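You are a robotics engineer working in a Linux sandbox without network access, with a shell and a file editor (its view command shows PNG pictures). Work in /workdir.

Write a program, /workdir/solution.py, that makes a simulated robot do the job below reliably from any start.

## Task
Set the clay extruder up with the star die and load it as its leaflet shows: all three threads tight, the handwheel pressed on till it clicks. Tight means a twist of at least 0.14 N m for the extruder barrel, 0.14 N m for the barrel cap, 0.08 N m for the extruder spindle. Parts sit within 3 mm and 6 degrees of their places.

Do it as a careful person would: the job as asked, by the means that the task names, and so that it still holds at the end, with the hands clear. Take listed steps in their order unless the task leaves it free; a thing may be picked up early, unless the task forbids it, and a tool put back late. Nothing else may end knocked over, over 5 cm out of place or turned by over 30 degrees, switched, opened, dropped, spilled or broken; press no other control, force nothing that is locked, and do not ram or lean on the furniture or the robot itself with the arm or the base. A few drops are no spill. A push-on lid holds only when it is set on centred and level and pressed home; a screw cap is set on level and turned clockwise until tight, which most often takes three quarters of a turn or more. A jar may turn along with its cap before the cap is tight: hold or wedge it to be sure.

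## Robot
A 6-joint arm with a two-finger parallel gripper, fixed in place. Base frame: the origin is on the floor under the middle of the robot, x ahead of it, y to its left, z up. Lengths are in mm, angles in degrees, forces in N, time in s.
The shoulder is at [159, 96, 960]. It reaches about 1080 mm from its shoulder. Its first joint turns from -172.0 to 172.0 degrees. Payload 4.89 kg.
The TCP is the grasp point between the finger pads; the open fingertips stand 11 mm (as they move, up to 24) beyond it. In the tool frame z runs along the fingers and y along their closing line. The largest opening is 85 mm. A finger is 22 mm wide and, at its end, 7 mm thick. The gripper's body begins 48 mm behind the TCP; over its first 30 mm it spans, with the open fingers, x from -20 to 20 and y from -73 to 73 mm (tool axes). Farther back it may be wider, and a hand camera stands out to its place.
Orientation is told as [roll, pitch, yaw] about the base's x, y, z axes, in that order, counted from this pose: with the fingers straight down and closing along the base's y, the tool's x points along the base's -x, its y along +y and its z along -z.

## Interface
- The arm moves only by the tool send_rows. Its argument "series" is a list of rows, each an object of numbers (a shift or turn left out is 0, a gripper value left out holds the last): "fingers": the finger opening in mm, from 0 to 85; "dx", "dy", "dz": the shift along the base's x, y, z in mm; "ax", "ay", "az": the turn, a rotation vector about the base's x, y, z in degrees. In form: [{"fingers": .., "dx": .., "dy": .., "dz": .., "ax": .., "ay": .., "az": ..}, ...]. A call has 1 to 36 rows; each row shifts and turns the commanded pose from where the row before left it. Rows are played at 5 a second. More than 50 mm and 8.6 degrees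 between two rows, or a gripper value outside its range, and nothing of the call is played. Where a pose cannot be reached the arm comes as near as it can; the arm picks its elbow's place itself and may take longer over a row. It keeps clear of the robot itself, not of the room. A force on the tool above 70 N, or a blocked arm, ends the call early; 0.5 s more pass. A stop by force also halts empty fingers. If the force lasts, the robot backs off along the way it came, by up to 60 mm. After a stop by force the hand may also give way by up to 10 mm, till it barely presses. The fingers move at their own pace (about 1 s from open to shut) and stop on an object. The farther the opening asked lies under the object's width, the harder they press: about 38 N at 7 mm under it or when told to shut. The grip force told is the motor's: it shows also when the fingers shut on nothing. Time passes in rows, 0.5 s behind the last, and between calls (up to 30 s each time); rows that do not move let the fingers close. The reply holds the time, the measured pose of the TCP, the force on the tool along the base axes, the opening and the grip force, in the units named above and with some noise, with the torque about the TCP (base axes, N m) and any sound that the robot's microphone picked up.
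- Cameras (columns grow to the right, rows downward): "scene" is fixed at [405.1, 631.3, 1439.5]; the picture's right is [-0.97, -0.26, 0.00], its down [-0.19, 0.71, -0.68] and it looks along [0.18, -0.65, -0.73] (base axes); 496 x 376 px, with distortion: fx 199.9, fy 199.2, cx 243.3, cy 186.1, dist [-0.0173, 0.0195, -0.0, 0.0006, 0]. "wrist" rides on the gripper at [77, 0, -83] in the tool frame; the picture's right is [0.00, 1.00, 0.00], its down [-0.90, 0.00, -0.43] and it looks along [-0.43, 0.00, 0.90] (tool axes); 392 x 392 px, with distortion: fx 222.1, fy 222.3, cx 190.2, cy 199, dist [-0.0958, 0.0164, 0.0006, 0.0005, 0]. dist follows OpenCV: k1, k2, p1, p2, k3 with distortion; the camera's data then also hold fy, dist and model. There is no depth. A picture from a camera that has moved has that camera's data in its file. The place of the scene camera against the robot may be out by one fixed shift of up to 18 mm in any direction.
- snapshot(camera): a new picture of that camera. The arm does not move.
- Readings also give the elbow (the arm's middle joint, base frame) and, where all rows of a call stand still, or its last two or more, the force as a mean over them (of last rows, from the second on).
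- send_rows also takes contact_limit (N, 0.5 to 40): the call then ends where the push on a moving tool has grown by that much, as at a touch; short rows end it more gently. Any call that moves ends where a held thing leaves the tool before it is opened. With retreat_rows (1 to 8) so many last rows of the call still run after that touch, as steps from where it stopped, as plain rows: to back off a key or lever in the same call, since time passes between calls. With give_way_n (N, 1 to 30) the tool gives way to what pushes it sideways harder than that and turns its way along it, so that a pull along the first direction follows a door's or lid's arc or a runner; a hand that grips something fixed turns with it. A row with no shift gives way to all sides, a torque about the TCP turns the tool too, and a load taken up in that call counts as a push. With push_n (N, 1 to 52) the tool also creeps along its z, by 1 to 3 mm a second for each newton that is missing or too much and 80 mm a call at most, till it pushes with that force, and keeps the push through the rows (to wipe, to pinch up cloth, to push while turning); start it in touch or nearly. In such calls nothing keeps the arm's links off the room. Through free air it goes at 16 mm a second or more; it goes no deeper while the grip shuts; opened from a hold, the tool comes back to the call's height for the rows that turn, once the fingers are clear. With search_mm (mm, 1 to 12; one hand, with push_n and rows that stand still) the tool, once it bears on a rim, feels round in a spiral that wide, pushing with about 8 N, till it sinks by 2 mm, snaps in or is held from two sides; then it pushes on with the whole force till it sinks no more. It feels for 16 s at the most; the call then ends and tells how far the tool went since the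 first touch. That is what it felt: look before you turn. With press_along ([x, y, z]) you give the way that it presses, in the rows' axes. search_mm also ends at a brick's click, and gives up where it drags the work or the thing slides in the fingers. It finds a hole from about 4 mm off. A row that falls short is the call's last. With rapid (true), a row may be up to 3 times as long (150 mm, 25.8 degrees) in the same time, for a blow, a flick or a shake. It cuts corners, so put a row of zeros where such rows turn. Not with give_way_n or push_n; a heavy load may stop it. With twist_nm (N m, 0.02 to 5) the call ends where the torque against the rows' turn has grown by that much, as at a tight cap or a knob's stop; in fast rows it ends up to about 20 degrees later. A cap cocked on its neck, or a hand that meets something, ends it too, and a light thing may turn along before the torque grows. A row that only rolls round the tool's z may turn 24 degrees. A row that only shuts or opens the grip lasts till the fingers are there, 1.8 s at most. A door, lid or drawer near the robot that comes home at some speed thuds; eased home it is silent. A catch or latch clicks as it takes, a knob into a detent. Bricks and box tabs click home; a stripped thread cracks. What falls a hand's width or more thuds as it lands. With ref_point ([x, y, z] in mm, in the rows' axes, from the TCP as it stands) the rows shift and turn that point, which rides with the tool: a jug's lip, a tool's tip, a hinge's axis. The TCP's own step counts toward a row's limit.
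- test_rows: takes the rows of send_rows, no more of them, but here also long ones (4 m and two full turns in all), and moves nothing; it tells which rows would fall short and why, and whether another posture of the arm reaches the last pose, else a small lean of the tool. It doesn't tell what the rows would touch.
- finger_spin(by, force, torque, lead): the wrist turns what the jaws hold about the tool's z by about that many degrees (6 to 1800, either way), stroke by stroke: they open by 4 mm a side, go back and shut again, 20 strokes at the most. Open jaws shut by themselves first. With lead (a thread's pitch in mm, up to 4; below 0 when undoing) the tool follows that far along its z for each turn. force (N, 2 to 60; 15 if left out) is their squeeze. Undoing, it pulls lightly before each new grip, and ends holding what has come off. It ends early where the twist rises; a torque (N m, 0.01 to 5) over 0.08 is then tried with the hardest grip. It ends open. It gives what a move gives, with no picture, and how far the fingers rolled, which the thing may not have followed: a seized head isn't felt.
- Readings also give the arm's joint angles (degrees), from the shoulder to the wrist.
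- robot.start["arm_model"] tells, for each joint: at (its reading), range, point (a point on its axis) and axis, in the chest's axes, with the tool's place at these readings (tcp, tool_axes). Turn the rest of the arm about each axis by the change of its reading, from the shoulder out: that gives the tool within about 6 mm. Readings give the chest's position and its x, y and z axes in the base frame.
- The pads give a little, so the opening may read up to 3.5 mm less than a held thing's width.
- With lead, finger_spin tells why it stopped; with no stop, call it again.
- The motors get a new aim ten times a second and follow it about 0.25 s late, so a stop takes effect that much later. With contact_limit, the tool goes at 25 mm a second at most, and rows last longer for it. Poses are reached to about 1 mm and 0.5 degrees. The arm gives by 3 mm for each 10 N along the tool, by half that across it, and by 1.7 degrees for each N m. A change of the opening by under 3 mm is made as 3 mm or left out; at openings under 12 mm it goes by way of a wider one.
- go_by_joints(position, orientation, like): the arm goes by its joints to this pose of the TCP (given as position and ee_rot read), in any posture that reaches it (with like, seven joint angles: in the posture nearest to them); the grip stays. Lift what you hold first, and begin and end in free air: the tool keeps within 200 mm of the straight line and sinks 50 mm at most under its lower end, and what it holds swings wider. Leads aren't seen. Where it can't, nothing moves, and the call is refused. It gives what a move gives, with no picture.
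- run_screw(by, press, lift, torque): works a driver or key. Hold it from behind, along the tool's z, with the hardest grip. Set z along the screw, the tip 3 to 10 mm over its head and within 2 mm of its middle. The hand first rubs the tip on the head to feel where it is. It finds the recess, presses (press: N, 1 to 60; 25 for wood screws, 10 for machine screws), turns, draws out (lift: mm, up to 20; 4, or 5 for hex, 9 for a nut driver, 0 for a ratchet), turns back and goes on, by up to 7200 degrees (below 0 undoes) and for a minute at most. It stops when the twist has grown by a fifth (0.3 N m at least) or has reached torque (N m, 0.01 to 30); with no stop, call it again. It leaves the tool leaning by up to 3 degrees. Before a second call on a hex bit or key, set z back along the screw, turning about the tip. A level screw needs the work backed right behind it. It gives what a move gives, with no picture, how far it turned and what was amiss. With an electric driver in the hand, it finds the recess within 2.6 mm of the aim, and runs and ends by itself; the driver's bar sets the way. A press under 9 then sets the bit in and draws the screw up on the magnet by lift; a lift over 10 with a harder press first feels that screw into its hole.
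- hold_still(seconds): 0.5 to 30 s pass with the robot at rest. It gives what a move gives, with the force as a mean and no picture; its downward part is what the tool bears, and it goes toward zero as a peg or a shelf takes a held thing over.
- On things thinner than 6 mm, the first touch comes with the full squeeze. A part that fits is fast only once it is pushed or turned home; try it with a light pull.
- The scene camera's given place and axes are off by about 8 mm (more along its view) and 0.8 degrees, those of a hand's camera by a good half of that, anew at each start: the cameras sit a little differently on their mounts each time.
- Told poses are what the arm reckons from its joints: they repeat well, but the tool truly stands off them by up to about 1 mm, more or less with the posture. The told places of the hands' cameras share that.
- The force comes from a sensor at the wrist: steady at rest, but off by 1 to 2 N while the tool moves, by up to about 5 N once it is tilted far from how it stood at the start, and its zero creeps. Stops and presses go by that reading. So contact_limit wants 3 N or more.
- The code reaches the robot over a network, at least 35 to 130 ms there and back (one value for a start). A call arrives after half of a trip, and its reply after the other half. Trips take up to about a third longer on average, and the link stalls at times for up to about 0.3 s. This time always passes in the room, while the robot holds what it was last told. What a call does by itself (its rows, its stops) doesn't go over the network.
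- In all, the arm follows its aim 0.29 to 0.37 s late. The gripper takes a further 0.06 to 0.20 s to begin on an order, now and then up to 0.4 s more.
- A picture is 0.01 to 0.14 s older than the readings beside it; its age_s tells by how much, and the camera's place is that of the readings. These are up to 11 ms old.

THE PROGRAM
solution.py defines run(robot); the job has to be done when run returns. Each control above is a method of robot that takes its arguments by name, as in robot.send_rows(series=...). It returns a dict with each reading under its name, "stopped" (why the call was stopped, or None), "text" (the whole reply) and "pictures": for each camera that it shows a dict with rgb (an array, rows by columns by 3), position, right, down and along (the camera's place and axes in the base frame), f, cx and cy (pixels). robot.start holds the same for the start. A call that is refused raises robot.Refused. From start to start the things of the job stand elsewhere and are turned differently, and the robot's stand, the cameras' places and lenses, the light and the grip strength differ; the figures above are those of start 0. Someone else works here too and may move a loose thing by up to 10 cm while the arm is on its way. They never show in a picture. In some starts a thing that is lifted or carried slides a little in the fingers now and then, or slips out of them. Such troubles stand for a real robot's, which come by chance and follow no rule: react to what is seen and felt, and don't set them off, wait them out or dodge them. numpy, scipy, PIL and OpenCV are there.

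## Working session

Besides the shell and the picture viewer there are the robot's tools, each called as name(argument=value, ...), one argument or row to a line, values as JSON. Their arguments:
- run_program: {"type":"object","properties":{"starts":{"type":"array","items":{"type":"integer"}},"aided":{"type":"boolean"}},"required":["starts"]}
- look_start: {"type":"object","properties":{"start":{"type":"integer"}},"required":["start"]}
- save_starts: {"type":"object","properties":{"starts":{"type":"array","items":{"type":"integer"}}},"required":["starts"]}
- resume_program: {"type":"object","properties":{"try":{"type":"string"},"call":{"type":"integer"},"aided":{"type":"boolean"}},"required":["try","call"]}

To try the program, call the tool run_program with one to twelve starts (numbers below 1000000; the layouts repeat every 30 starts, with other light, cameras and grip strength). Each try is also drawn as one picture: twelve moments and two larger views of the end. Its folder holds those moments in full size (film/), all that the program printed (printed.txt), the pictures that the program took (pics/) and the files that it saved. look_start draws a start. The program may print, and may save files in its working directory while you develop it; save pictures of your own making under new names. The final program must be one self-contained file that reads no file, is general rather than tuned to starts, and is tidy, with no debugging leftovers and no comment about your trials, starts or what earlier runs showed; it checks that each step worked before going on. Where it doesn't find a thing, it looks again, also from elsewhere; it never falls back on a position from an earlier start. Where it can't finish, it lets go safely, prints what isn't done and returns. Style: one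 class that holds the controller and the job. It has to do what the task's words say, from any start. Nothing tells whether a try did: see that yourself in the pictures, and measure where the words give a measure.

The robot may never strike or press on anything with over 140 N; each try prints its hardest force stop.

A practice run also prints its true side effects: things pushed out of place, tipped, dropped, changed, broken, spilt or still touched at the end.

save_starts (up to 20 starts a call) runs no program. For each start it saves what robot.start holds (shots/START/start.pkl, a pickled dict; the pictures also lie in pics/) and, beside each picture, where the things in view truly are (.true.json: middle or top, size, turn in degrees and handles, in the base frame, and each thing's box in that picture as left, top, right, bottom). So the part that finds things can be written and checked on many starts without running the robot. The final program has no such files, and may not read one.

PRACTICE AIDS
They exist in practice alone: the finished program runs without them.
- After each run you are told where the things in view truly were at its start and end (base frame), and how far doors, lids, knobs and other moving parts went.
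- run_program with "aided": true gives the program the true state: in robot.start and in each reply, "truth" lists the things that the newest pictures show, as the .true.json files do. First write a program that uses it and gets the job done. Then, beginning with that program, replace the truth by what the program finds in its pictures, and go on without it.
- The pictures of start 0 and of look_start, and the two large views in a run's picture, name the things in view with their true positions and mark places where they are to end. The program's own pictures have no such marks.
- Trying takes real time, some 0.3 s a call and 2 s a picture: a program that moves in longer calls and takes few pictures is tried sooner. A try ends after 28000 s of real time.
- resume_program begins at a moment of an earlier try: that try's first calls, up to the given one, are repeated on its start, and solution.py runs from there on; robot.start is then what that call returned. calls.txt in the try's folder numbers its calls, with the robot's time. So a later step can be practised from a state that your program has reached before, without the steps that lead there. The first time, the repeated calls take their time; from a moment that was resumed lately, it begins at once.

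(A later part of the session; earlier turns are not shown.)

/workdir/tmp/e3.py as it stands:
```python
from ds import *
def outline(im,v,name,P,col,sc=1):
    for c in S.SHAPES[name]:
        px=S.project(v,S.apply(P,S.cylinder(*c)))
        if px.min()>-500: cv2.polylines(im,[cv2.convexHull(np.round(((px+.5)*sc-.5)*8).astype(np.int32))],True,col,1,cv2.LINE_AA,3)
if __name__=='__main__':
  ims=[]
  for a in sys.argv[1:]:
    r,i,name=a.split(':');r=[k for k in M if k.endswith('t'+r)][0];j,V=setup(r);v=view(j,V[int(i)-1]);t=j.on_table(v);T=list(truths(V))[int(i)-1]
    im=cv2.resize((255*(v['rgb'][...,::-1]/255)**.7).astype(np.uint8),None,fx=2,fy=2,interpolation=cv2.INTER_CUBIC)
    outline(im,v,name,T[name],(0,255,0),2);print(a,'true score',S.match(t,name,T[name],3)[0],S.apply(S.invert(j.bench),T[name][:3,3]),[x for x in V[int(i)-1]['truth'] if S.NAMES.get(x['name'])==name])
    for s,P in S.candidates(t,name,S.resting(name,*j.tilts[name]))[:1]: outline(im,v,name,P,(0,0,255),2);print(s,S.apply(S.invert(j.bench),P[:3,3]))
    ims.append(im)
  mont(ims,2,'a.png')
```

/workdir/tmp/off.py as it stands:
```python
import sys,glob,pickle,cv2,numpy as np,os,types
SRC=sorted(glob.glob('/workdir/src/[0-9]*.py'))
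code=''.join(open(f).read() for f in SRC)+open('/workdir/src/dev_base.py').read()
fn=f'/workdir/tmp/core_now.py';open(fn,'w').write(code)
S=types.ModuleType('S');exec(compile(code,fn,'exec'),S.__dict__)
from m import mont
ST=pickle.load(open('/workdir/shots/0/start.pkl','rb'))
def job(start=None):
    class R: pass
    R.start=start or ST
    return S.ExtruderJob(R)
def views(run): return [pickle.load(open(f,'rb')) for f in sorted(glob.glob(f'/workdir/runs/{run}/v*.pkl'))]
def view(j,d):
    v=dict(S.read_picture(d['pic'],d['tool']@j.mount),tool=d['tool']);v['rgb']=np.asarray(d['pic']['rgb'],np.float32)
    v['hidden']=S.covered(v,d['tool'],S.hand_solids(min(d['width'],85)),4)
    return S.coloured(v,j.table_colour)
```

```bash
cd /workdir && cat src/01_vision.py; cat src/dev_base.py src/dev_log.py
```

```text
def mark(colour, cylinders, holes=()):
    return colour, [cylinder(*each) for each in cylinders], [cylinder(*each) for each in holes]


# Colours as logarithms of red and of blue over green, counted from those of the table.
COLOURS = {'red': (1.0, -0.05), 'pink': (0.57, 0.25), 'teal': (-0.85, 0.0), 'blue': (-0.28, 0.33),
           'wood': (0.41, -0.37), 'brass': (0.28, -0.72), 'yellow': (0.3, -1.5)}
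GREY, TABLE_COLOUR, UNSEEN = 0.085, np.array([0.0, -0.11]), 0.3

# What a thing looks like: marks, each a colour with the convex solids that show it and those cut out of them.
MARKS = {
    'die': [mark('brass', DIE)],
    'ribbon die': [mark('grey', DIE)],
    'hair die': [mark('black', DIE)],
    'seal': [mark('red', SHAPES['seal'], [(8.5, 4.5, 4.5)])],
    'barrel': [mark('grey', [NUT]), mark('grey', SHAPES['barrel'][1:]), mark('edge', SHAPES['barrel'])],
    'pink log': [mark('pink', LOG)],
    'yellow log': [mark('yellow', LOG)],
    'teal log': [mark('teal', LOG)],
    'piston': [mark('grey', SHAPES['piston']), mark('white', [(11.0, 9, 14)])],
    'cap': [mark('brass', SHAPES['cap'][1:], [(3.5, 20, 20)]), mark('black', SHAPES['cap'][:1], SHAPES['cap'][1:])],
    'spindle': [mark('brass', SHAPES['spindle'][1:2]), mark('grey', SHAPES['spindle'][::2], SHAPES['spindle'][1:2])],
    'handwheel': [mark('red', SHAPES['handwheel'])],
    'seat': [mark('not blue', [(17.8, 0, 0)])],
    'hole': [mark('shade', [(4.5, 0, 0)])],
    'knob': [mark('brass', SHAPES['spindle'][1:2], SHAPES['spindle'][2:])],
    'bench': [('blue', [box(*each) for each in STAND], [ring(17.8, SEAT_TOP)]), ('wood', [box(*BLOCK)], [])],
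}
# Where two things fit the same spot, the one with more to show is believed.
HEAD_START = {'spindle': 0.4, 'cap': 0.4, 'barrel': 0.35, 'handwheel': 0.3, 'piston': 0.2, 'seal': 0.1, 'hair die': 0.25}


def ramp(values, start, end):
    return np.clip((values - start) / (end - start), 0, 1)


def read_picture(picture, pose):
    """A picture with its lens, its camera's pose and its logarithmic colours."""
    log = cv2.GaussianBlur(np.log(np.asarray(picture['rgb'], np.float32) + 3), (0, 0), 0.7)
    return {'pose': pose, 'dist': np.array(picture.get('dist', np.zeros(5)), float),
            'K': np.array([[picture['f'], 0, picture['cx']],
                           [0, picture.get('fy', picture['f']), picture['cy']], [0, 0, 1]], float),
            'tint': log[..., ::2] - log[..., 1:2], 'light': log.mean(2), 'hidden': np.zeros(log.shape[:2], bool)}


def edges(image):
    """Squared slopes of an image as complex numbers, so that dark to light counts like light to dark."""
    smooth = cv2.GaussianBlur(image, (0, 0), 1.0)
    return (cv2.Scharr(smooth, -1, 1, 0) + 1j * cv2.Scharr(smooth, -1, 0, 1)) ** 2


def layers(values):
    return np.dstack([values.real, values.imag]).astype(np.float32)


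def coloured(view, table_colour):
    """The view with a map for each colour: how much of it each pixel shows, from 0 to 1."""
    tint, maps = (view['tint'] - table_colour).astype(np.float32), {}
    red, blue = tint[..., 0], tint[..., 1]
    for name, (r, b) in COLOURS.items():
        size = np.hypot(r, b)
        along, across = (red * r + blue * b) / size, np.abs(red * b - blue * r) / size
        maps[name] = ramp(along / size, 0.1, 0.75) * ramp(across / (0.06 + 0.14 * np.abs(along)), 1.5, 0.9)
    maps['yellow'] *= ramp(-blue, 0.8, 1.15)
    maps['brass'] *= ramp(-blue, 1.3, 1.0)
    maps['not blue'] = 1 - maps['blue']
    maps['table'] = ramp(np.linalg.norm(cv2.GaussianBlur(tint, (0, 0), 1.2), axis=2), 0.06, 0.025)
    weight = maps['table'] * (view['light'] > np.median(view['light']) - 0.7) + 1e-3
    light = view['light'] - cv2.GaussianBlur(view['light'] * weight, (0, 0), 14) / cv2.GaussianBlur(weight, (0, 0), 14)
    plain = ramp(np.hypot(red - GREY, blue), 0.35, 0.2)
    greyness = np.maximum(np.clip(red / GREY, -0.4, 1.2), ramp(light, 0.2, 0.55) * 1.4 - 0.4)
    maps['grey'] = greyness * ramp(np.hypot(red - GREY, blue), 0.2, 0.13)
    slits = grow(cv2.morphologyEx(light, cv2.MORPH_BLACKHAT, np.ones((7, 7), np.uint8)), 3)
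    maps['white'] = plain * ramp(light, 0.15, 0.35) * ramp(slits, 0.2, 0.1)
    maps['black'] = plain * ramp(light, -0.2, -0.5)
    maps['shade'] = ramp(view['light'] - cv2.GaussianBlur(view['light'], (0, 0), 14), -0.1, -0.6)
    slopes = edges(view['light']) + edges(red) + edges(blue)
    strength = np.abs(slopes) + 1e-9
    maps['edge'] = layers(1.7 * slopes / strength * ramp(np.sqrt(strength / np.median(strength)), 1.5, 4))
    return hide(dict(view, maps=maps), view['hidden'])


def hide(view, mask):
    maps = {name: values.astype(np.float32) for name, values in view['maps'].items()}
    for name, values in maps.items():
        values[mask] = UNSEEN * (name != 'edge')
    return dict(view, hidden=view['hidden'] | mask, maps=maps)


def draw(outlines, corner, size, fine=4):
    """How much of each pixel of a window the convex hulls of some sets of pixels cover."""
    canvas = np.zeros(np.multiply(size[::-1], fine), np.uint8)
    for pixels in outlines:
        pixels = (pixels[pixels[:, 0] > -1e3] - corner + 0.5) * fine - 0.5
        if len(pixels) > 2:
            cv2.fillConvexPoly(canvas, cv2.convexHull(np.round(pixels * 8).astype(np.int32)), 255, shift=3)
    return cv2.resize(canvas, tuple(size), interpolation=cv2.INTER_AREA).astype(np.float32) / 255


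def grow(mask, pixels):
    return cv2.dilate(mask, cv2.getStructuringElement(cv2.MORPH_ELLIPSE, (2 * pixels + 1,) * 2))


def covered(view, pose, solids, margin):
    """Mask of what convex solids, given by their points in the frame of a pose, cover in a picture."""
    outlines = [project(view, apply(pose, solid)) for solid in solids]
    return grow(draw(outlines, 0, view['light'].shape[::-1], 1), margin) > 0


def shown(view, name, pose):
    """The share of a part that lies in the open part of a picture."""
    return sample(~view['hidden'], project(view, apply(pose, skin(name)))).mean()


def hand_solids(opening):
    """What the hand's camera sees of the hand, as convex solids in the tool frame."""
    half, tip = opening / 2, tip_reach(opening)
    pad, back = box(-11, 11, half, half + 7.5, tip - 38, tip), box(-8, 8, half + 4, half + 14.5, tip - 38, tip - 6)
    link = np.vstack([box(-19, 19, half + 0.5, half + 17, tip - 48, tip - 43), box(-19, 19, 6, 20, -66, -66)])
    knuckle, pivot = box(-14, 14, half + 10, half + 34, tip - 45, tip - 45), box(-14, 14, 30, 75, -70, -70)
    crank = np.vstack(np.linspace(knuckle, pivot, 6))
    return [box(-19, 19, -60, 60, -70, -54)] + [
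        solid * [1, side, 1] for solid in (pad, back, link, crank) for side in (-1, 1)]


def middle(name, pose):
    """The middle of a thing's first mark."""
    return apply(pose, np.vstack(MARKS[name][0][1]).mean(0))


def match(view, name, pose, reach):
    """Slide a thing level, by up to reach pixels, to where its marks fit a picture best.

    A mark scores by how much more of its colour lies inside it than just around it.  Returns (score, pose).
    """
    marks = [(colour, *[[project(view, apply(pose, solid)) for solid in solids] for solids in groups])
             for colour, *groups in MARKS[name]]
    pixels = np.vstack([outline for _, outlines, _ in marks for outline in outlines])
    if pixels.min() < -300 or pixels.max() > 800:
        return 0.0, pose
    band = int(np.clip(np.ptp(pixels, axis=0).min() / 6, 3, 7))
    corner = np.floor(pixels.min(0)).astype(int) - 2 * band
    size = np.ceil(pixels.max(0)).astype(int) + 2 * band + 1 - corner
    offset = np.c_[np.eye(2), reach - corner]
    masks = [(colour, draw(solids, corner, size) * (1 - draw(holes, corner, size))) for colour, solids, holes in marks]
    scores = 1
    for colour, inside in masks:
        if colour == 'edge':
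            outline = edges(inside)
            kernel, beyond = layers(outline / (np.abs(outline).sum() + 1e-3)), 0
        else:
            around = np.maximum(grow(inside, band) - sum(mask for other, mask in masks if other == colour), 0)
            kernel, beyond = inside / (inside.sum() + 1e-3) - around / (around.sum() + 1e-3), UNSEEN
        window = cv2.warpAffine(view['maps'][colour], offset, tuple(size + 2 * reach), borderValue=beyond)
        kernel = cv2.GaussianBlur(kernel, (0, 0), band / 4)
        scores = scores * np.maximum(cv2.matchTemplate(window, kernel, cv2.TM_CCORR), 0.02) ** (1 / len(marks))
    row, column = np.unravel_index(scores[1:-1, 1:-1].argmax(), (2 * reach - 1,) * 2)
    peak = scores[row:row + 3, column:column + 3]
    shift = np.array([column + summit(*peak[1]), row + summit(*peak[:, 1])]) + 1 - reach
    centre = middle(name, pose)
    start, end = on_plane(view, project(view, centre) + [0 * shift, shift], centre[2])
    return float(peak[1, 1]), shifted(pose, end - start)


def summit(before, at, after):
    """Where a parabola through three evenly spaced values has its top, from -1 to 1."""
    return float(np.clip((after - before) / max(2 * (2 * at - before - after), 1e-6), -1, 1))


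def refine(view, name, pose, reach=4, turning=False):
    """Match a thing closely, turning it too if asked.  Returns (score, pose)."""
    score, pose = match(view, name, pose, reach)
    for step in (10, 6, 4, 3) if turning else ():
        centre = middle(name, pose)
        scores = [match(view, name, spun(pose, side * step, centre), 4)[0] for side in (-1, 1)]
        score, pose = match(view, name, spun(pose, step * summit(scores[0], score, scores[1]), centre), 4)
    for _ in range(2):
        score, pose = match(view, name, pose, 3)
    return score, pose


def candidates(view, name, rest, count=4):
    """Matches (score, pose) for a part that lies somewhere at the tilt and height of a pose."""
    turning, centre = abs(rest[2, 2]) < 0.99, middle(name, rest)
    near = view['pose'][2, 3] - centre[2] < 190
    blobs = cv2.GaussianBlur(view['maps'][MARKS[name][0][0]] * ~view['hidden'], (0, 0), 7 if near else 3)
    blobs += 0.2 * cv2.GaussianBlur(blobs, (0, 0), 12)
    rows, columns = np.nonzero((blobs >= grow(blobs, 16 if near else 9)) & (blobs > 0.15))
    order = np.argsort(-blobs[rows, columns])[:2 * count]
    found = []
    for spot in on_plane(view, np.c_[columns, rows][order], centre[2]) if len(order) else ():
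        pose = shifted(rest, spot - centre)
        reach = int(np.clip(260 * max(SHAPES[name][0][0], 14) / np.linalg.norm(spot - view['pose'][:3, 3]), 4, 36))
        trials = [match(view, name, spun(pose, yaw, spot), reach) for yaw in range(0, 360 if turning else 1, 12)]
        found.append(max(trials, key=lambda each: each[0]))
    found.sort(key=lambda each: -each[0])
    return [refine(view, name, pose, turning=turning) for score, pose in found[:count] if score > 0.25]


def with_balls(view, pose):
    """The handwheel's pose, turned so that its x points at one of the six balls on its rim."""
    rim = sample(view['maps']['red'], project(view, apply(pose, ring(26, 15, 120))))
    return pose @ make_pose(rotation=turn(-UP * np.angle(np.fft.rfft(rim)[6], deg=True) / 6))


def guess_bench(view):
    """Rough match (score, pose) of stand, spindle block and tray in a picture, whatever its colour cast."""
    red, blue = np.moveaxis(view['tint'] - TABLE_COLOUR, -1, 0)
    paint = (blue > 0.24) & (red < -0.2)
    wood = (red > 0.22) & (red < 0.8) & (blue < -0.11) & (blue > -0.84)
    rows, columns = np.nonzero(paint)
    if not len(rows):
        return 0.0, None
    spots = on_plane(view, np.c_[columns, rows], TABLE_Z + STAND_TOP)[:, :2]
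    spots = np.unique(np.round(spots[np.abs(np.linalg.norm(spots, axis=1) - 700) < 400] / 8), axis=0) * 8
    marks = [(grid(np.linspace(-47, 47, 6), np.linspace(-24, 24, 4), STAND_TOP), paint, 1.0),
             (grid((128, 150, 172), (-12, 10, 32), BLOCK_TOP), wood, 0.6),
             (grid(np.linspace(-410, -250, 4), np.linspace(10, 220, 4), 5), wood, 0.5)]
    best, poses = (0.0, None), np.array([make_pose([*spot, TABLE_Z]) for spot in spots])
    for yaw in range(0, 360 if len(spots) else 0, 4):
        poses[:, :3, :3] = turn(UP * yaw)
        score = sum(weight * sample(mask, project(view, apply(poses, points))).mean(1) for points, mask, weight in marks)
        if score.max() > best[0]:
            best = score.max(), poses[score.argmax()].copy()
    return best


def fit_leaflet(views, bench):
    """A frame on the leaflet's foot, where the bare table ends, with x along it."""
    feet = np.array([bench @ make_pose([0, y, 0], turn(UP * yaw))
                     for y in np.arange(130, 320, 3.0) for yaw in np.arange(-21, 22, 1.5)])
    scores = np.zeros(len(feet))
    for view in views:
        front, back = (project(view, apply(feet, grid(np.linspace(-140, 200, 18), [y], 0))) for y in (-6, 6))
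        seen = sample(~view['hidden'], front) & sample(~view['hidden'], back)
        scores += (seen * (sample(view['maps']['table'], front) - sample(view['maps']['table'], back))).sum(1)
    return feet[scores.argmax()] if scores.max() > 5 else None




import pickle, time, os
np.set_printoptions(suppress=True,linewidth=200,precision=2)
NAMES={'star die':'die','nylon seal':'seal','pink clay log':'pink log','yellow clay log':'yellow log','teal clay log':'teal log','white piston':'piston','extruder barrel':'barrel','barrel cap':'cap','extruder spindle':'spindle','red handwheel':'handwheel','ribbon die':'ribbon die','hair die':'hair die'}
def true_pose(t):
    R=turn([0,0,t['yaw']+180*(t['name']=='extruder spindle' and t['tilt']>45)])@turn([0,t['tilt'],0])
    return make_pose(np.array(t['centre'])+[0,0,0]-R[:,2]*t['size'][2]/2,R)
def centre_of(name,P): return apply(P,UP*SHAPES[name][-1][2]/2)

import traceback
RESUME=None
class Tap:
    def __init__(s,robot,job,n=0): s.__dict__.update(robot=robot,job=job,n=n,Refused=robot.Refused,start=robot.start)
    def __getattr__(s,m):
        def f(**k):
            s.n+=1;j=s.job
            r=getattr(s.robot,m)(**k)
            if m!='snapshot' and 'position' in r:
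                p=np.array(r['position']) if j.bench is None else apply(invert(j.bench),r['position'])
                o={a:b for a,b in k.items() if a!='series'}
                if 'series' in k: o['n']=len(k['series']); o.update({a:round(b,1) for a,b in k['series'][0].items() if a=='fingers'})
                extra=' '.join(l for l in r['text'].split('\n') if re.match('heard|stopped|fingers rolled|strokes|went|search|note',l))
                j.log(f"   #{s.n} t{r['time_s']:.0f} {m if m!='send_rows' else ''}{o} p{p.round(1)} F{r['force']} Tz{r['torque'][2]} w{r['width']} {extra}",0)
            if m=='snapshot': j.snap=r
            for t in r.get('truth') or []:
                if t['name'] in NAMES: j.truth[NAMES[t['name']]]=t
            return r
        return f
class Dev(ExtruderJob):
    def __init__(s,robot):
        s.bench=None;s.truth={};s.tag='';s.nv=0;s.f=open('log.txt','w');s.t0=time.time()
        if RESUME:
            s.__dict__.update(pickle.load(open(RESUME,'rb')));s.robot=Tap(robot,s,s.n0);s.state=robot.start
        else: super().__init__(Tap(robot,s))
    def log(s,t,show=1):
        s.f.write(t+'\n');s.f.flush()
        if show>1: print(t)
    def keep(s):
        s.n0=s.robot.n;pickle.dump({k:v for k,v in s.__dict__.items() if k not in('robot','f','state','snap')},open(f'state_{s.n0}.pkl','wb'))
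    def err(s,name,P):
        t=s.truth.get(name)
        if t is None or name not in [NAMES.get(x['name']) for x in s.snap.get('truth') or []]: return ''
        return f"err{(centre_of(name,P)-t['centre']).round(1)} ang{np.degrees(np.arccos(min(1,P[:3,2]@true_pose(t)[:3,2]))):.0f}"
    def look(s,camera='wrist'):
        v=super().look(camera);s.nv+=1
        pickle.dump(dict(pic=s.snap['pictures'][camera],camera=camera,tool=s.tool,width=s.state['width'],truth=s.snap.get('truth') or [],tag=s.tag,call=s.robot.n,
            **{k:getattr(s,k) for k in('bench','mount','held','leaflet','table_colour','stack_top','fitted','loose','tilts','hole','last_seen')}),open(f'v{s.nv:03d}.pkl','wb'))
        s.log(f'  view {s.nv} #{s.robot.n} {s.tag}');return v
    def notice(s,view):
        super().notice(view);bad=[]
        for t in s.snap.get('truth') or []:
            k=NAMES.get(t['name'])
            if k and k not in s.fitted and 1 and not(s.held and s.held[0]==k):
                if k not in s.loose: bad.append('no '+k)
                elif np.linalg.norm(centre_of(k,s.loose[k])-t['centre'])>6: bad.append(k+' '+s.err(k,s.loose[k]))
        if bad: s.log('  notice: '+'; '.join(bad))
    def calibrate(s,ov):
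        s.tag='calib';m=s.mount;super().calibrate(ov);d=invert(m)@s.mount;s.tag='survey'
        e=''
        for t in s.snap.get('truth') or []:
            if t['name']=='spindle block': e=f"block {apply(invert(s.bench),t['centre']).round(1)}"
        s.log(f' calib {d[:3,3]} {turn_of(d[:3,:3])} {e}')
    def survey(s,ov):
        super().survey(ov);l=invert(s.bench)@s.leaflet;s.log(f' survey touch {s.touch_error:.2f} leaflet {l[1,3]:.0f} {turn_of(l[:3,:3])[2]:.0f} missing {SHAPES.keys()-s.loose.keys()}')
    def locate(s,name):
        s.tag='locate '+name;P=super().locate(name);s.log(f' located {name} at {apply(invert(s.bench),centre_of(name,P)).round()} {s.err(name,P)}');s.tag='pick '+name;return P
    def grip(s,name,pose,grip):
        super().grip(name,pose,grip);s.log(f' grip {name} {grip} lean {lean_of(s.held[1]):.0f} in {s.held[1][:3,3]} w {s.width}')
    def peek(s,tag):
        s.tag=tag+' '+s.held[0];s.look();s.log(f' {s.tag} {s.err(s.held[0],s.tool@s.held[1])}')
    def lift(s,*a,**k):
        super().lift(*a,**k);s.peek('lifted')
    def hover(s,*a,**k):
        g=super().hover(*a,**k)
        if g is not None: s.peek('hover')
        return g
    def set_in(s,name):
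        super().set_in(name);s.log(f' set in {name} foot {s.foot_height():.1f}')
    def feel(s,h):
        e=super().feel(h);s.log(f' feel {h} {e:.2f}');return e
    def wrench(s,*a):
        e=super().wrench(*a);s.log(f' wrench {e}');return e
    def attempt(s,step,*a):
        def tried(*a):
            s.keep();s.log(f'== {step.__name__} {a} #{s.robot.n} t{s.state["time_s"]:.0f} real {time.time()-s.t0:.0f}')
            try: step(*a)
            except (RuntimeError,s.robot.Refused) as e:
                s.log(f'!! #{s.robot.n} {a} {e}');raise
        return super().attempt(tried,*a)
    def run(s):
        if not RESUME: return super().run()
        for name in STEPS:
            if name not in s.fitted and not s.attempt(s.fit,name): break
        s.attempt(s.withdraw);print('fitted',s.fitted)
def run(robot):
    j=Dev(robot)
    try: j.run()
    except Exception: j.log(traceback.format_exc(),2)
    print(f'real {time.time()-j.t0:.0f}s calls {j.robot.n}')
```

```bash
cd /workdir && ls tmp runs runs/025_start30 | head -150; cat tmp/sub.py tmp/r1.py tmp/r2.py tmp/st.py
```

```text
runs:
002_start1
004_start4
005_start16
006_start1
006_start4
007_start30
007_start32
007_start33
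007_start35
007_start38
007_start39
007_start41
007_start46
007_start48
007_start49
007_start50
007_start53
008_start30
009_start30
010_start30
011_start30
012_start30
013_start30
014_start30
015_start30
016_start30
017_start30
018_start30
019_start30
020_start30
021_start30
022_start30
023_start30
024_start30
024_start35
024_start38
025_start30
025_start32
025_start33
025_start35
025_start38
025_start39
025_start41
025_start46

runs/025_start30:
calls.txt
film
film.png
log.txt
pics
printed.txt
solution.py
state_0.pkl
state_132.pkl
state_152.pkl
state_172.pkl
state_193.pkl
state_218.pkl
state_247.pkl
state_327.pkl
state_33.pkl
state_363.pkl
state_60.pkl
state_85.pkl
v001.pkl
v002.pkl
v003.pkl
v004.pkl
v005.pkl
v006.pkl
v007.pkl
v008.pkl
v009.pkl
v010.pkl
v011.pkl
v012.pkl
v013.pkl
v014.pkl
v015.pkl
v016.pkl
v017.pkl
v018.pkl
v019.pkl
v020.pkl
v021.pkl
v022.pkl
v023.pkl
v024.pkl
v025.pkl
v026.pkl
v027.pkl
v028.pkl
v029.pkl
v030.pkl
v031.pkl
v032.pkl
v033.pkl
v034.pkl
v035.pkl
v036.pkl
v037.pkl
v038.pkl
v039.pkl
v040.pkl
v041.pkl
v042.pkl
v043.pkl
v044.pkl
v045.pkl
v046.pkl
v047.pkl
v048.pkl
v049.pkl
v050.pkl
v051.pkl
v052.pkl
v053.pkl
v054.pkl
v055.pkl
v056.pkl
v057.pkl
v058.pkl
v059.pkl
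v060.pkl
v061.pkl
v062.pkl
v063.pkl
v064.pkl
v065.pkl

tmp:
a.png
b.png
b1.py
base.py
c.py
core_now.py
cs.py
d1.py
d2.py
d3.py
ds.py
e0.py
e1.py
e2.py
e2_0.pkl
e2_1.pkl
e2s.py
import os
os.chdir('/workdir')
def sub(p,a,b):
    s=open(p).read();assert s.count(a)==1,(p,s.count(a),a);open(p,'w').write(s.replace(a,b))
def between(p,a,b,new):
    s=open(p).read();i=s.index(a);k=s.index(b,i) if b else len(s);open(p,'w').write(s[:i]+new+s[k:])
H,V,Mo,L,Ha,J=['src/'+x for x in '00_head.py 01_vision.py 10_motion.py 20_looking.py 30_handling.py 40_job.py'.split()]
from off import *
from e3 import outline
def replay(run,i):
    d=pickle.load(open(glob.glob(f'/workdir/runs/{run}*/v{int(i):03d}.pkl')[0],'rb'));j=job()
    for k in ('bench','mount','held','leaflet','table_colour','stack_top','fitted','loose','tilts','hole'): setattr(j,k,d[k])
    v=view(j,d);return j,v,d
def big(v,sc=2): return cv2.resize((255*(v['rgb'][...,::-1]/255)**.7).astype(np.uint8),None,fx=sc,fy=sc,interpolation=cv2.INTER_CUBIC)
if __name__=='__main__':
    import time
    ims=[];sc=float(sys.argv[1])
    for a in sys.argv[3:]:
        j,v,d=replay(*a.split(':'));t=j.on_table(v);im=big(v,sc);t0=time.time();F=j.sightings(v,t)
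        im[cv2.resize(t['hidden'].astype(np.uint8),im.shape[1::-1])>0]//=2
        for k,P in F.items():
            outline(im,v,k,P,(0,0,255),sc);p=S.project(v,P[:3,3])*sc;cv2.putText(im,f'{k} {S.match(t,k,P,3)[0]:.2f}',(int(p[0])+10,int(p[1])-10),0,.45,(255,255,0),1)
        cv2.putText(im,a+' '+d['tag']+f' {time.time()-t0:.1f}s',(5,15),0,.5,(0,255,255),1);ims.append(im)
    mont(ims,int(sys.argv[2]),'a.png')
from r1 import *
ims=[];name=[k for k in S.SHAPES if k.startswith(sys.argv[1])][0];keys=sys.argv[2].split(',')
for a in sys.argv[3:]:
    j,v,d=replay(*a.split(':'));t=j.on_table(v);im=big(v,1);T=[S.true_pose(x) for x in d['truth'] if S.NAMES.get(x['name'])==name]
    if T: outline(im,v,name,T[0],(0,255,0),1);print(a,'true',round(S.match(t,name,T[0],3)[0],2),'shown',S.shown(t,name,T[0]).round(2),[(tl,round(s,2),np.linalg.norm(S.centre_of(name,P)-S.centre_of(name,T[0])).round(1)) for tl in j.tilts[name] for s,P in S.candidates(t,name,S.resting(name,tl))])
    ims+=[big(v,1),im]+[(np.clip(t['maps'][k] if k!='edge' else np.linalg.norm(t['maps'][k],axis=2),0,1)*255).astype(np.uint8)[...,None].repeat(3,2) for k in keys]
mont(ims,2+len(keys),'a.png')
import sys,glob,re,collections,numpy as np
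np.set_printoptions(suppress=True,linewidth=200,precision=1)
F=collections.defaultdict(list)
for f in sorted(sum((glob.glob(f'/workdir/runs/{p}*/log.txt') for p in sys.argv[1:]),[])):
    r=f.split('/')[-2];L=open(f).read().split('\n');view=0;step=''
    for i,l in enumerate(L):
        if l.startswith('  view'): view=l.split()[1]
        if l.startswith('== '): step=l[3:].split('#')[0].replace('fit','').strip(" (',)")
        m=re.match(r' (lifted|hover|located) (.*?) (at .*)?err\[(.*)\] ang(\d+)',l)
        if m:
            e=np.array(m[4].split(),float);lying=m[2] in('barrel','spindle')
            if np.abs(e).max()>1.6 or int(m[5])>2 and not lying: print(r,view,l)
        m=re.match(r' feel (\S+) (\S+)',l)
        if m: F['feel '+m[1]].append(float(m[2]))
        m=re.match(r' set in (.*) foot (\S+)',l)
        if m: F['foot '+m[1]].append(float(m[2]))
        if 'search_mm' in l: print(r,step,'search',l.split('stopped')[-1][:150])
        if l.startswith('!!') and 'nowhere' not in l: print(r,view,l)
        if l.startswith(' wrench'): F['wrench '+step].append(l.split()[1]=='True')
for k,v in F.items(): print(k,len(v),np.array([np.min(v),np.mean(v),np.max(v)],float),end=' | ')
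```

```bash
cd /workdir && sed -n 1,140p runs/025_start30/log.txt | cut -c1-190
```

```text
== prepare () #0 t0 real 0
  view 1 #1 
   #2 t4 {'n': 14} p[ 65.4  43.4 284.9] F[-1.4, 0.6, -0.6] Tz0.03 w85.2 
  view 2 #3 
   #4 t11 {'n': 28} p[-74.4 -20.9  84.9] F[0.0, -0.4, 0.4] Tz0.0 w85.2 
  view 3 #5 calib
   #6 t14 {'n': 14} p[ 0.   0.3 89.6] F[-0.3, 0.2, -0.2] Tz0.0 w85.2 
  view 4 #7 calib
   #8 t17 {'n': 9} p[-20.3  74.2 184.5] F[0.1, -0.1, 0.2] Tz-0.01 w85.2 
  view 5 #9 calib
   #10 t22 {'n': 19} p[74.3 21.1 84.5] F[-0.4, 0.9, 0.5] Tz0.01 w85.2 
  view 6 #11 calib
   #12 t26 {'n': 14} p[ 0.3  0.6 89.2] F[0.7, -0.7, -0.6] Tz0.01 w85.2 
  view 7 #13 calib
   #14 t29 {'n': 9} p[ 20.8 -73.9 184.3] F[0.1, 1.0, -0.7] Tz0.0 w85.2 
  view 8 #15 calib
 calib [-1.99 -1.79  4.41] [-0.04  0.03 -0.28] block [149.7  10.7  18. ]
   #16 t31 {'n': 8} p[ 0.5  0.4 99.3] F[0.5, -0.7, 0.4] Tz0.01 w85.2 
   #17 t33 {'n': 1, 'fingers': 12.0} p[ 0.5  0.4 99.3] F[0.5, -0.4, 0.3] Tz0.02 w11.5 
   #18 t35 {'n': 4} p[ 0.5  0.6 89.5] F[-0.3, 0.1, -0.2] Tz0.02 w11.5 
   #19 t36 {'n': 3} p[-0.7  0.3 89.4] F[0.0, 0.3, -0.6] Tz0.0 w11.5 
   #20 t38 {'n': 3} p[ 0.5  0.4 89.5] F[0.2, 0.7, -0.2] Tz0.01 w11.5 
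   #21 t42 {'contact_limit': 4, 'n': 20} p[ 0.4  0.4 80.3] F[0.5, 0.3, 0.3] Tz0.02 w11.5 stopped in row 15: the force on the tool changed by as much as was asked; the commanded pose now lies
   #22 t43 {'push_n': 6, 'n': 4} p[ 0.4  0.4 80.2] F[-0.8, -0.6, 6.4] Tz-0.01 w11.5 
 feel 56.0 -0.40
   #23 t45 {'n': 4} p[-0.   0.3 97. ] F[-0.1, 0.1, 0.3] Tz0.0 w11.5 
   #24 t46 {'n': 1, 'fingers': 70.0} p[-0.   0.3 97. ] F[0.0, 0.2, 0.1] Tz-0.01 w70.5 
   #25 t52 {'n': 23} p[-68.9 -65.5 197.6] F[0.0, -0.3, -1.3] Tz-0.02 w70.5 
   #26 t53 {'n': 3} p[-68.2 -65.1 198.9] F[-0.4, 0.6, -1.1] Tz0.01 w70.5 
  view 9 #27 survey
   #28 t57 {'n': 12} p[173.1 -50.3 199.2] F[0.1, 0.1, 0.4] Tz0.01 w70.5 
  view 10 #29 survey
   #30 t60 {'n': 14} p[105.3 161.7 198.6] F[0.5, -0.5, -0.2] Tz0.0 w70.5 
  view 11 #31 survey
   #32 t65 {'n': 17} p[-81.3 174.2 199.4] F[-0.3, 0.2, -0.7] Tz0.01 w70.5 
  view 12 #33 survey
  notice: no piston
  notice: no piston
 survey touch -0.40 leaflet 238 -2 missing set()
== fit ('die',) #33 t65 real 76
   #34 t79 {'n': 16} p[-83.8 -48.5  54.1] F[0.0, -0.1, -0.2] Tz0.03 w70.5 
  view 13 #35 locate die
 located die at [-120. -117.    6.] err[ 0.4 -0.5  0.5] ang0
   #36 t84 {'n': 7} p[-120.1 -117.1   71.3] F[-0.2, 0.1, 0.1] Tz0.01 w70.5 
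   #37 t86 {'n': 1, 'fingers': 48.0} p[-120.  -117.    71.3] F[-0.2, 0.1, -0.1] Tz0.01 w48.5 
  view 14 #38 pick die
   #39 t90 {'n': 5} p[-120.4 -117.    48.5] F[0.4, -0.2, 0.1] Tz0.02 w48.5 
   #40 t92 {'n': 3} p[-119.3 -117.    48.4] F[0.4, 0.1, 0.1] Tz0.02 w48.5 
   #41 t94 {'contact_limit': 6, 'n': 11} p[-119.3 -117.4   27.8] F[0.5, 0.4, -0.5] Tz0.02 w48.5 
   #42 t96 {'n': 1, 'fingers': 18.0} p[-119.3 -117.4   27.8] F[0.2, 0.1, -0.3] Tz0.01 w27.5 
 grip die (28, 7, 3) lean -0 in [ 0.34  0.   27.8 ] w 27.5
   #43 t99 {'contact_limit': 15, 'n': 10} p[-119.1 -117.4   71.8] F[0.2, 0.4, -1.0] Tz-0.01 w27.5 
  view 15 #44 lifted die
 lifted die err[ 0.5 -0.  -0.5] ang0
   #45 t103 {'n': 13} p[  0.5   0.6 103.7] F[-0.6, 0.1, -0.7] Tz0.01 w27.5 
   #46 t104 {'n': 4} p[ 0.7  0.4 89.7] F[0.0, -1.0, -0.8] Tz0.01 w27.5 
   #47 t106 {'n': 3} p[ 0.5  0.4 88.3] F[0.3, -0.1, -1.1] Tz-0.01 w27.5 
  view 16 #48 hover die
 hover die err[ 0.3 -0.4  0. ] ang0
   #49 t109 {'contact_limit': 4, 'n': 13} p[ 0.7  0.6 80.7] F[0.4, 0.2, 1.9] Tz0.01 w27.5 
   #50 t112 {'push_n': 8, 'n': 10} p[ 0.9  0.4 80.5] F[0.5, -1.3, 8.3] Tz0.02 w27.5 
 set in die foot 52.7
   #51 t114 {'n': 1, 'fingers': 41.5} p[ 0.8  0.2 80.4] F[0.0, 0.3, -0.8] Tz0.0 w41.5 
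   #52 t116 {'n': 5} p[ 0.1  0.3 96.4] F[0.2, 0.8, -0.6] Tz-0.01 w41.5 
   #53 t117 {'n': 3} p[ 0.1  0.3 96.4] F[-0.1, 0.6, -0.5] Tz0.0 w41.5 
   #54 t119 {'n': 1, 'fingers': 12.0} p[ 0.1  0.3 96.4] F[0.3, 0.8, -0.7] Tz0.0 w11.5 
   #55 t120 {'n': 3} p[-0.2  0.4 95.4] F[0.0, 0.6, -0.4] Tz0.0 w11.5 
   #56 t122 {'n': 3} p[-1.  -0.6 98.5] F[-0.6, -0.1, -0.2] Tz0.0 w11.5 
   #57 t123 {'n': 3} p[-0.   0.1 99.3] F[-0.6, 0.4, -0.5] Tz0.0 w11.5 
   #58 t127 {'contact_limit': 4, 'n': 20} p[ 0.   0.4 90. ] F[0.7, 0.2, 0.3] Tz0.02 w11.5 stopped in row 15: the force on the tool changed by as much as was asked; the commanded pose now lie
   #59 t128 {'push_n': 6, 'n': 4} p[-0.   0.4 89.8] F[-1.1, 0.1, 6.5] Tz0.03 w11.5 
 feel 66 -0.40
   #60 t130 {'n': 5} p[ -0.1   0.1 108.8] F[0.7, -0.4, -0.6] Tz-0.01 w11.5 
== fit ('seal',) #60 t130 real 134
   #61 t133 {'n': 11} p[-19.5 185.   48.3] F[0.8, -0.2, -0.4] Tz0.02 w11.5 
   #62 t134 {'n': 3} p[-19.4 184.9  50.4] F[0.2, 0.4, -1.0] Tz0.0 w11.5 
  view 17 #63 locate seal
 located seal at [-96. 183.   4.] err[ 0.4 -0.5  0.5] ang0
   #64 t140 {'n': 15} p[-95.8 182.6  71.2] F[0.1, -0.7, -0.1] Tz0.01 w11.5 
   #65 t142 {'n': 1, 'fingers': 48.0} p[-95.8 182.6  71.2] F[0.3, -0.9, -0.2] Tz0.0 w48.5 
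  view 18 #66 pick seal
   #67 t147 {'n': 5} p[-95.7 182.4  48.7] F[0.2, 0.4, -0.3] Tz0.02 w48.5 
   #68 t150 {'contact_limit': 6, 'n': 11} p[-95.9 182.5  27.1] F[-0.1, 0.4, -0.5] Tz0.01 w48.5 
   #69 t152 {'n': 1, 'fingers': 18.0} p[-95.9 182.5  27.2] F[0.0, 0.3, -0.1] Tz0.01 w27.5 
 grip seal (28, 6, 2.5) lean 0 in [ 0.23  0.   27.2 ] w 27.5
   #70 t155 {'contact_limit': 15, 'n': 10} p[-95.7 182.3  71.6] F[-0.4, -0.3, -1.3] Tz-0.01 w27.5 
  view 19 #71 lifted seal
 lifted seal err[ 0.4 -0.9 -0.1] ang0
   #72 t158 {'n': 14} p[  0.1   0.2 114.2] F[1.3, 0.4, -1.0] Tz0.0 w27.5 
   #73 t160 {'n': 4} p[ 0.1  0.1 99.4] F[-0.1, -0.2, -0.1] Tz0.01 w27.5 
  view 20 #74 hover seal
 hover seal err[ 0.4 -0.  -0.3] ang0
   #75 t163 {'contact_limit': 4, 'n': 14} p[-0.   0.3 91.7] F[0.2, 0.4, 0.4] Tz0.01 w27.5 stopped in row 12: the force on the tool changed by as much as was asked; the commanded pose now lie
   #76 t166 {'push_n': 8, 'n': 10} p[ 1.2  0.5 89.7] F[1.5, 0.9, 10.2] Tz0.03 w27.5 
 set in seal foot 62.5
   #77 t168 {'n': 1, 'fingers': 41.5} p[ 1.1  0.4 89.8] F[0.4, 0.1, 0.4] Tz0.01 w41.5 
   #78 t170 {'n': 4} p[ -0.2   0.4 101.5] F[-0.4, 0.7, -0.1] Tz0.0 w41.5 
   #79 t171 {'n': 3} p[ -0.2   0.3 102.7] F[-0.5, 0.8, -0.9] Tz0.0 w41.5 
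   #80 t172 {'n': 1, 'fingers': 12.0} p[ -0.1   0.2 102.7] F[-0.3, 0.6, -0.5] Tz0.0 w11.5 
   #81 t174 {'n': 3} p[ -0.9  -0.9 100.5] F[-0.5, 0.4, -0.5] Tz0.01 w11.5 
   #82 t175 {'n': 3} p[  0.2   0.2 104.7] F[-0.3, 0.1, -0.2] Tz-0.02 w11.5 
   #83 t179 {'contact_limit': 4, 'n': 20} p[ 0.1  0.2 96.2] F[0.6, -0.8, -0.6] Tz0.02 w11.5 stopped in row 15: the force on the tool changed by as much as was asked; the commanded pose now l
   #84 t180 {'push_n': 6, 'n': 4} p[-0.1  0.4 96.2] F[-1.3, -0.5, 5.7] Tz0.0 w11.5 
 feel 72 0.00
   #85 t182 {'n': 5} p[ -0.2   0.4 113.8] F[0.3, 0.8, -1.2] Tz-0.01 w11.5 
== fit ('barrel',) #85 t182 real 192
   #86 t185 {'n': 12} p[127.6 149.6 136.2] F[0.5, 0.5, -0.3] Tz0.01 w11.5 
   #87 t187 {'n': 3} p[128.7 149.6 140.4] F[0.5, -0.4, -1.0] Tz0.0 w11.5 
  view 21 #88 locate barrel
 located barrel at [78. 92. 21.] err[0.6 0.3 0.9] ang1
   #89 t196 {'n': 22} p[98.2 68.7 72.9] F[0.2, 0.0, -2.0] Tz-0.04 w11.5 
   #90 t198 {'n': 1, 'fingers': 51.0} p[98.2 68.7 72.9] F[-0.1, 0.4, -2.1] Tz-0.07 w51.5 
  view 22 #91 pick barrel
   #92 t203 {'n': 5} p[98.3 69.  49.1] F[-0.9, 0.1, -1.4] Tz-0.14 w51.5 
   #93 t206 {'contact_limit': 6, 'n': 11} p[98.4 69.3 27.9] F[-0.4, -0.4, -2.0] Tz-0.09 w51.5 
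   #94 t207 {'n': 1, 'fingers': 21.0} p[98.5 69.2 28. ] F[-0.3, -0.6, -1.5] Tz-0.08 w31.5 
 grip barrel (31, 75, 58) lean 51 in [51.43 -0.   55.4 ] w 31.5
   #95 t210 {'contact_limit': 15, 'n': 10} p[98.  69.2 72.1] F[0.1, -0.8, -3.8] Tz-0.06 w31.5 
  view 23 #96 lifted barrel
 lifted barrel err[ 0.  -0.5 -0. ] ang3
   #97 t218 {'n': 32} p[ 112.3 -145.2  100.4] F[0.7, -0.7, -1.1] Tz0.08 w31.5 
   #98 t220 {'n': 4} p[ 111.9 -145.2   85.6] F[1.1, -1.4, -0.5] Tz0.14 w31.5 
  view 24 #99 hover barrel
 hover barrel err[-0.7 -0.2 -0.3] ang0
   #100 t223 {'contact_limit': 4, 'n': 18} p[ 112.2 -145.2   74.3] F[1.6, -1.3, 0.1] Tz0.12 w31.5 stopped in row 15: the force on the tool changed by as much as was asked; the commanded pose
   #101 t225 {'n': 1, 'fingers': 45.5} p[ 112.2 -145.2   74.3] F[1.5, -1.0, 0.0] Tz0.09 w45.5 
   #102 t227 {'n': 8} p[ 111.8 -145.3  124.4] F[1.4, -0.6, -0.6] Tz0.03 w45.5 
   #103 t231 {'n': 13} p[185.8 -99.7 131.5] F[0.6, -0.5, -0.7] Tz0.02 w45.5 
  view 25 #104 locate barrel
 located barrel at [ 121. -139.   45.] err[ 0.5 -0.3  0. ] ang0
   #105 t234 {'n': 7} p[ 121.6 -138.8  126.5] F[0.1, -0.5, -0.5] Tz0.0 w45.5 
   #106 t236 {'n': 1, 'fingers': 51.0} p[ 121.6 -138.8  126.5] F[0.4, -0.4, -0.7] Tz0.0 w50.8 
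  view 26 #107 pick barrel
   #108 t240 {'n': 5} p[ 121.5 -138.8  103.7] F[0.5, 0.0, -0.5] Tz0.02 w50.8 
   #109 t243 {'contact_limit': 6, 'n': 11} p[ 121.8 -138.8   82.2] F[0.0, -0.3, 0.0] Tz0.01 w50.8 
   #110 t244 {'n': 1, 'fingers': 21.0} p[ 121.7 -138.9   82.2] F[-0.2, -0.5, -0.4] Tz0.02 w31.2 
 grip barrel (31, 75, 58) lean 0 in [ 0.77 -0.   82.2 ] w 31.2
   #111 t247 {'contact_limit': 15, 'n': 10} p[ 121.6 -138.9  126.6] F[1.5, -0.6, -1.4] Tz-0.01 w31.2 
  view 27 #112 lifted barrel
 lifted barrel err[ 0.5  0.  -0.6] ang0
```

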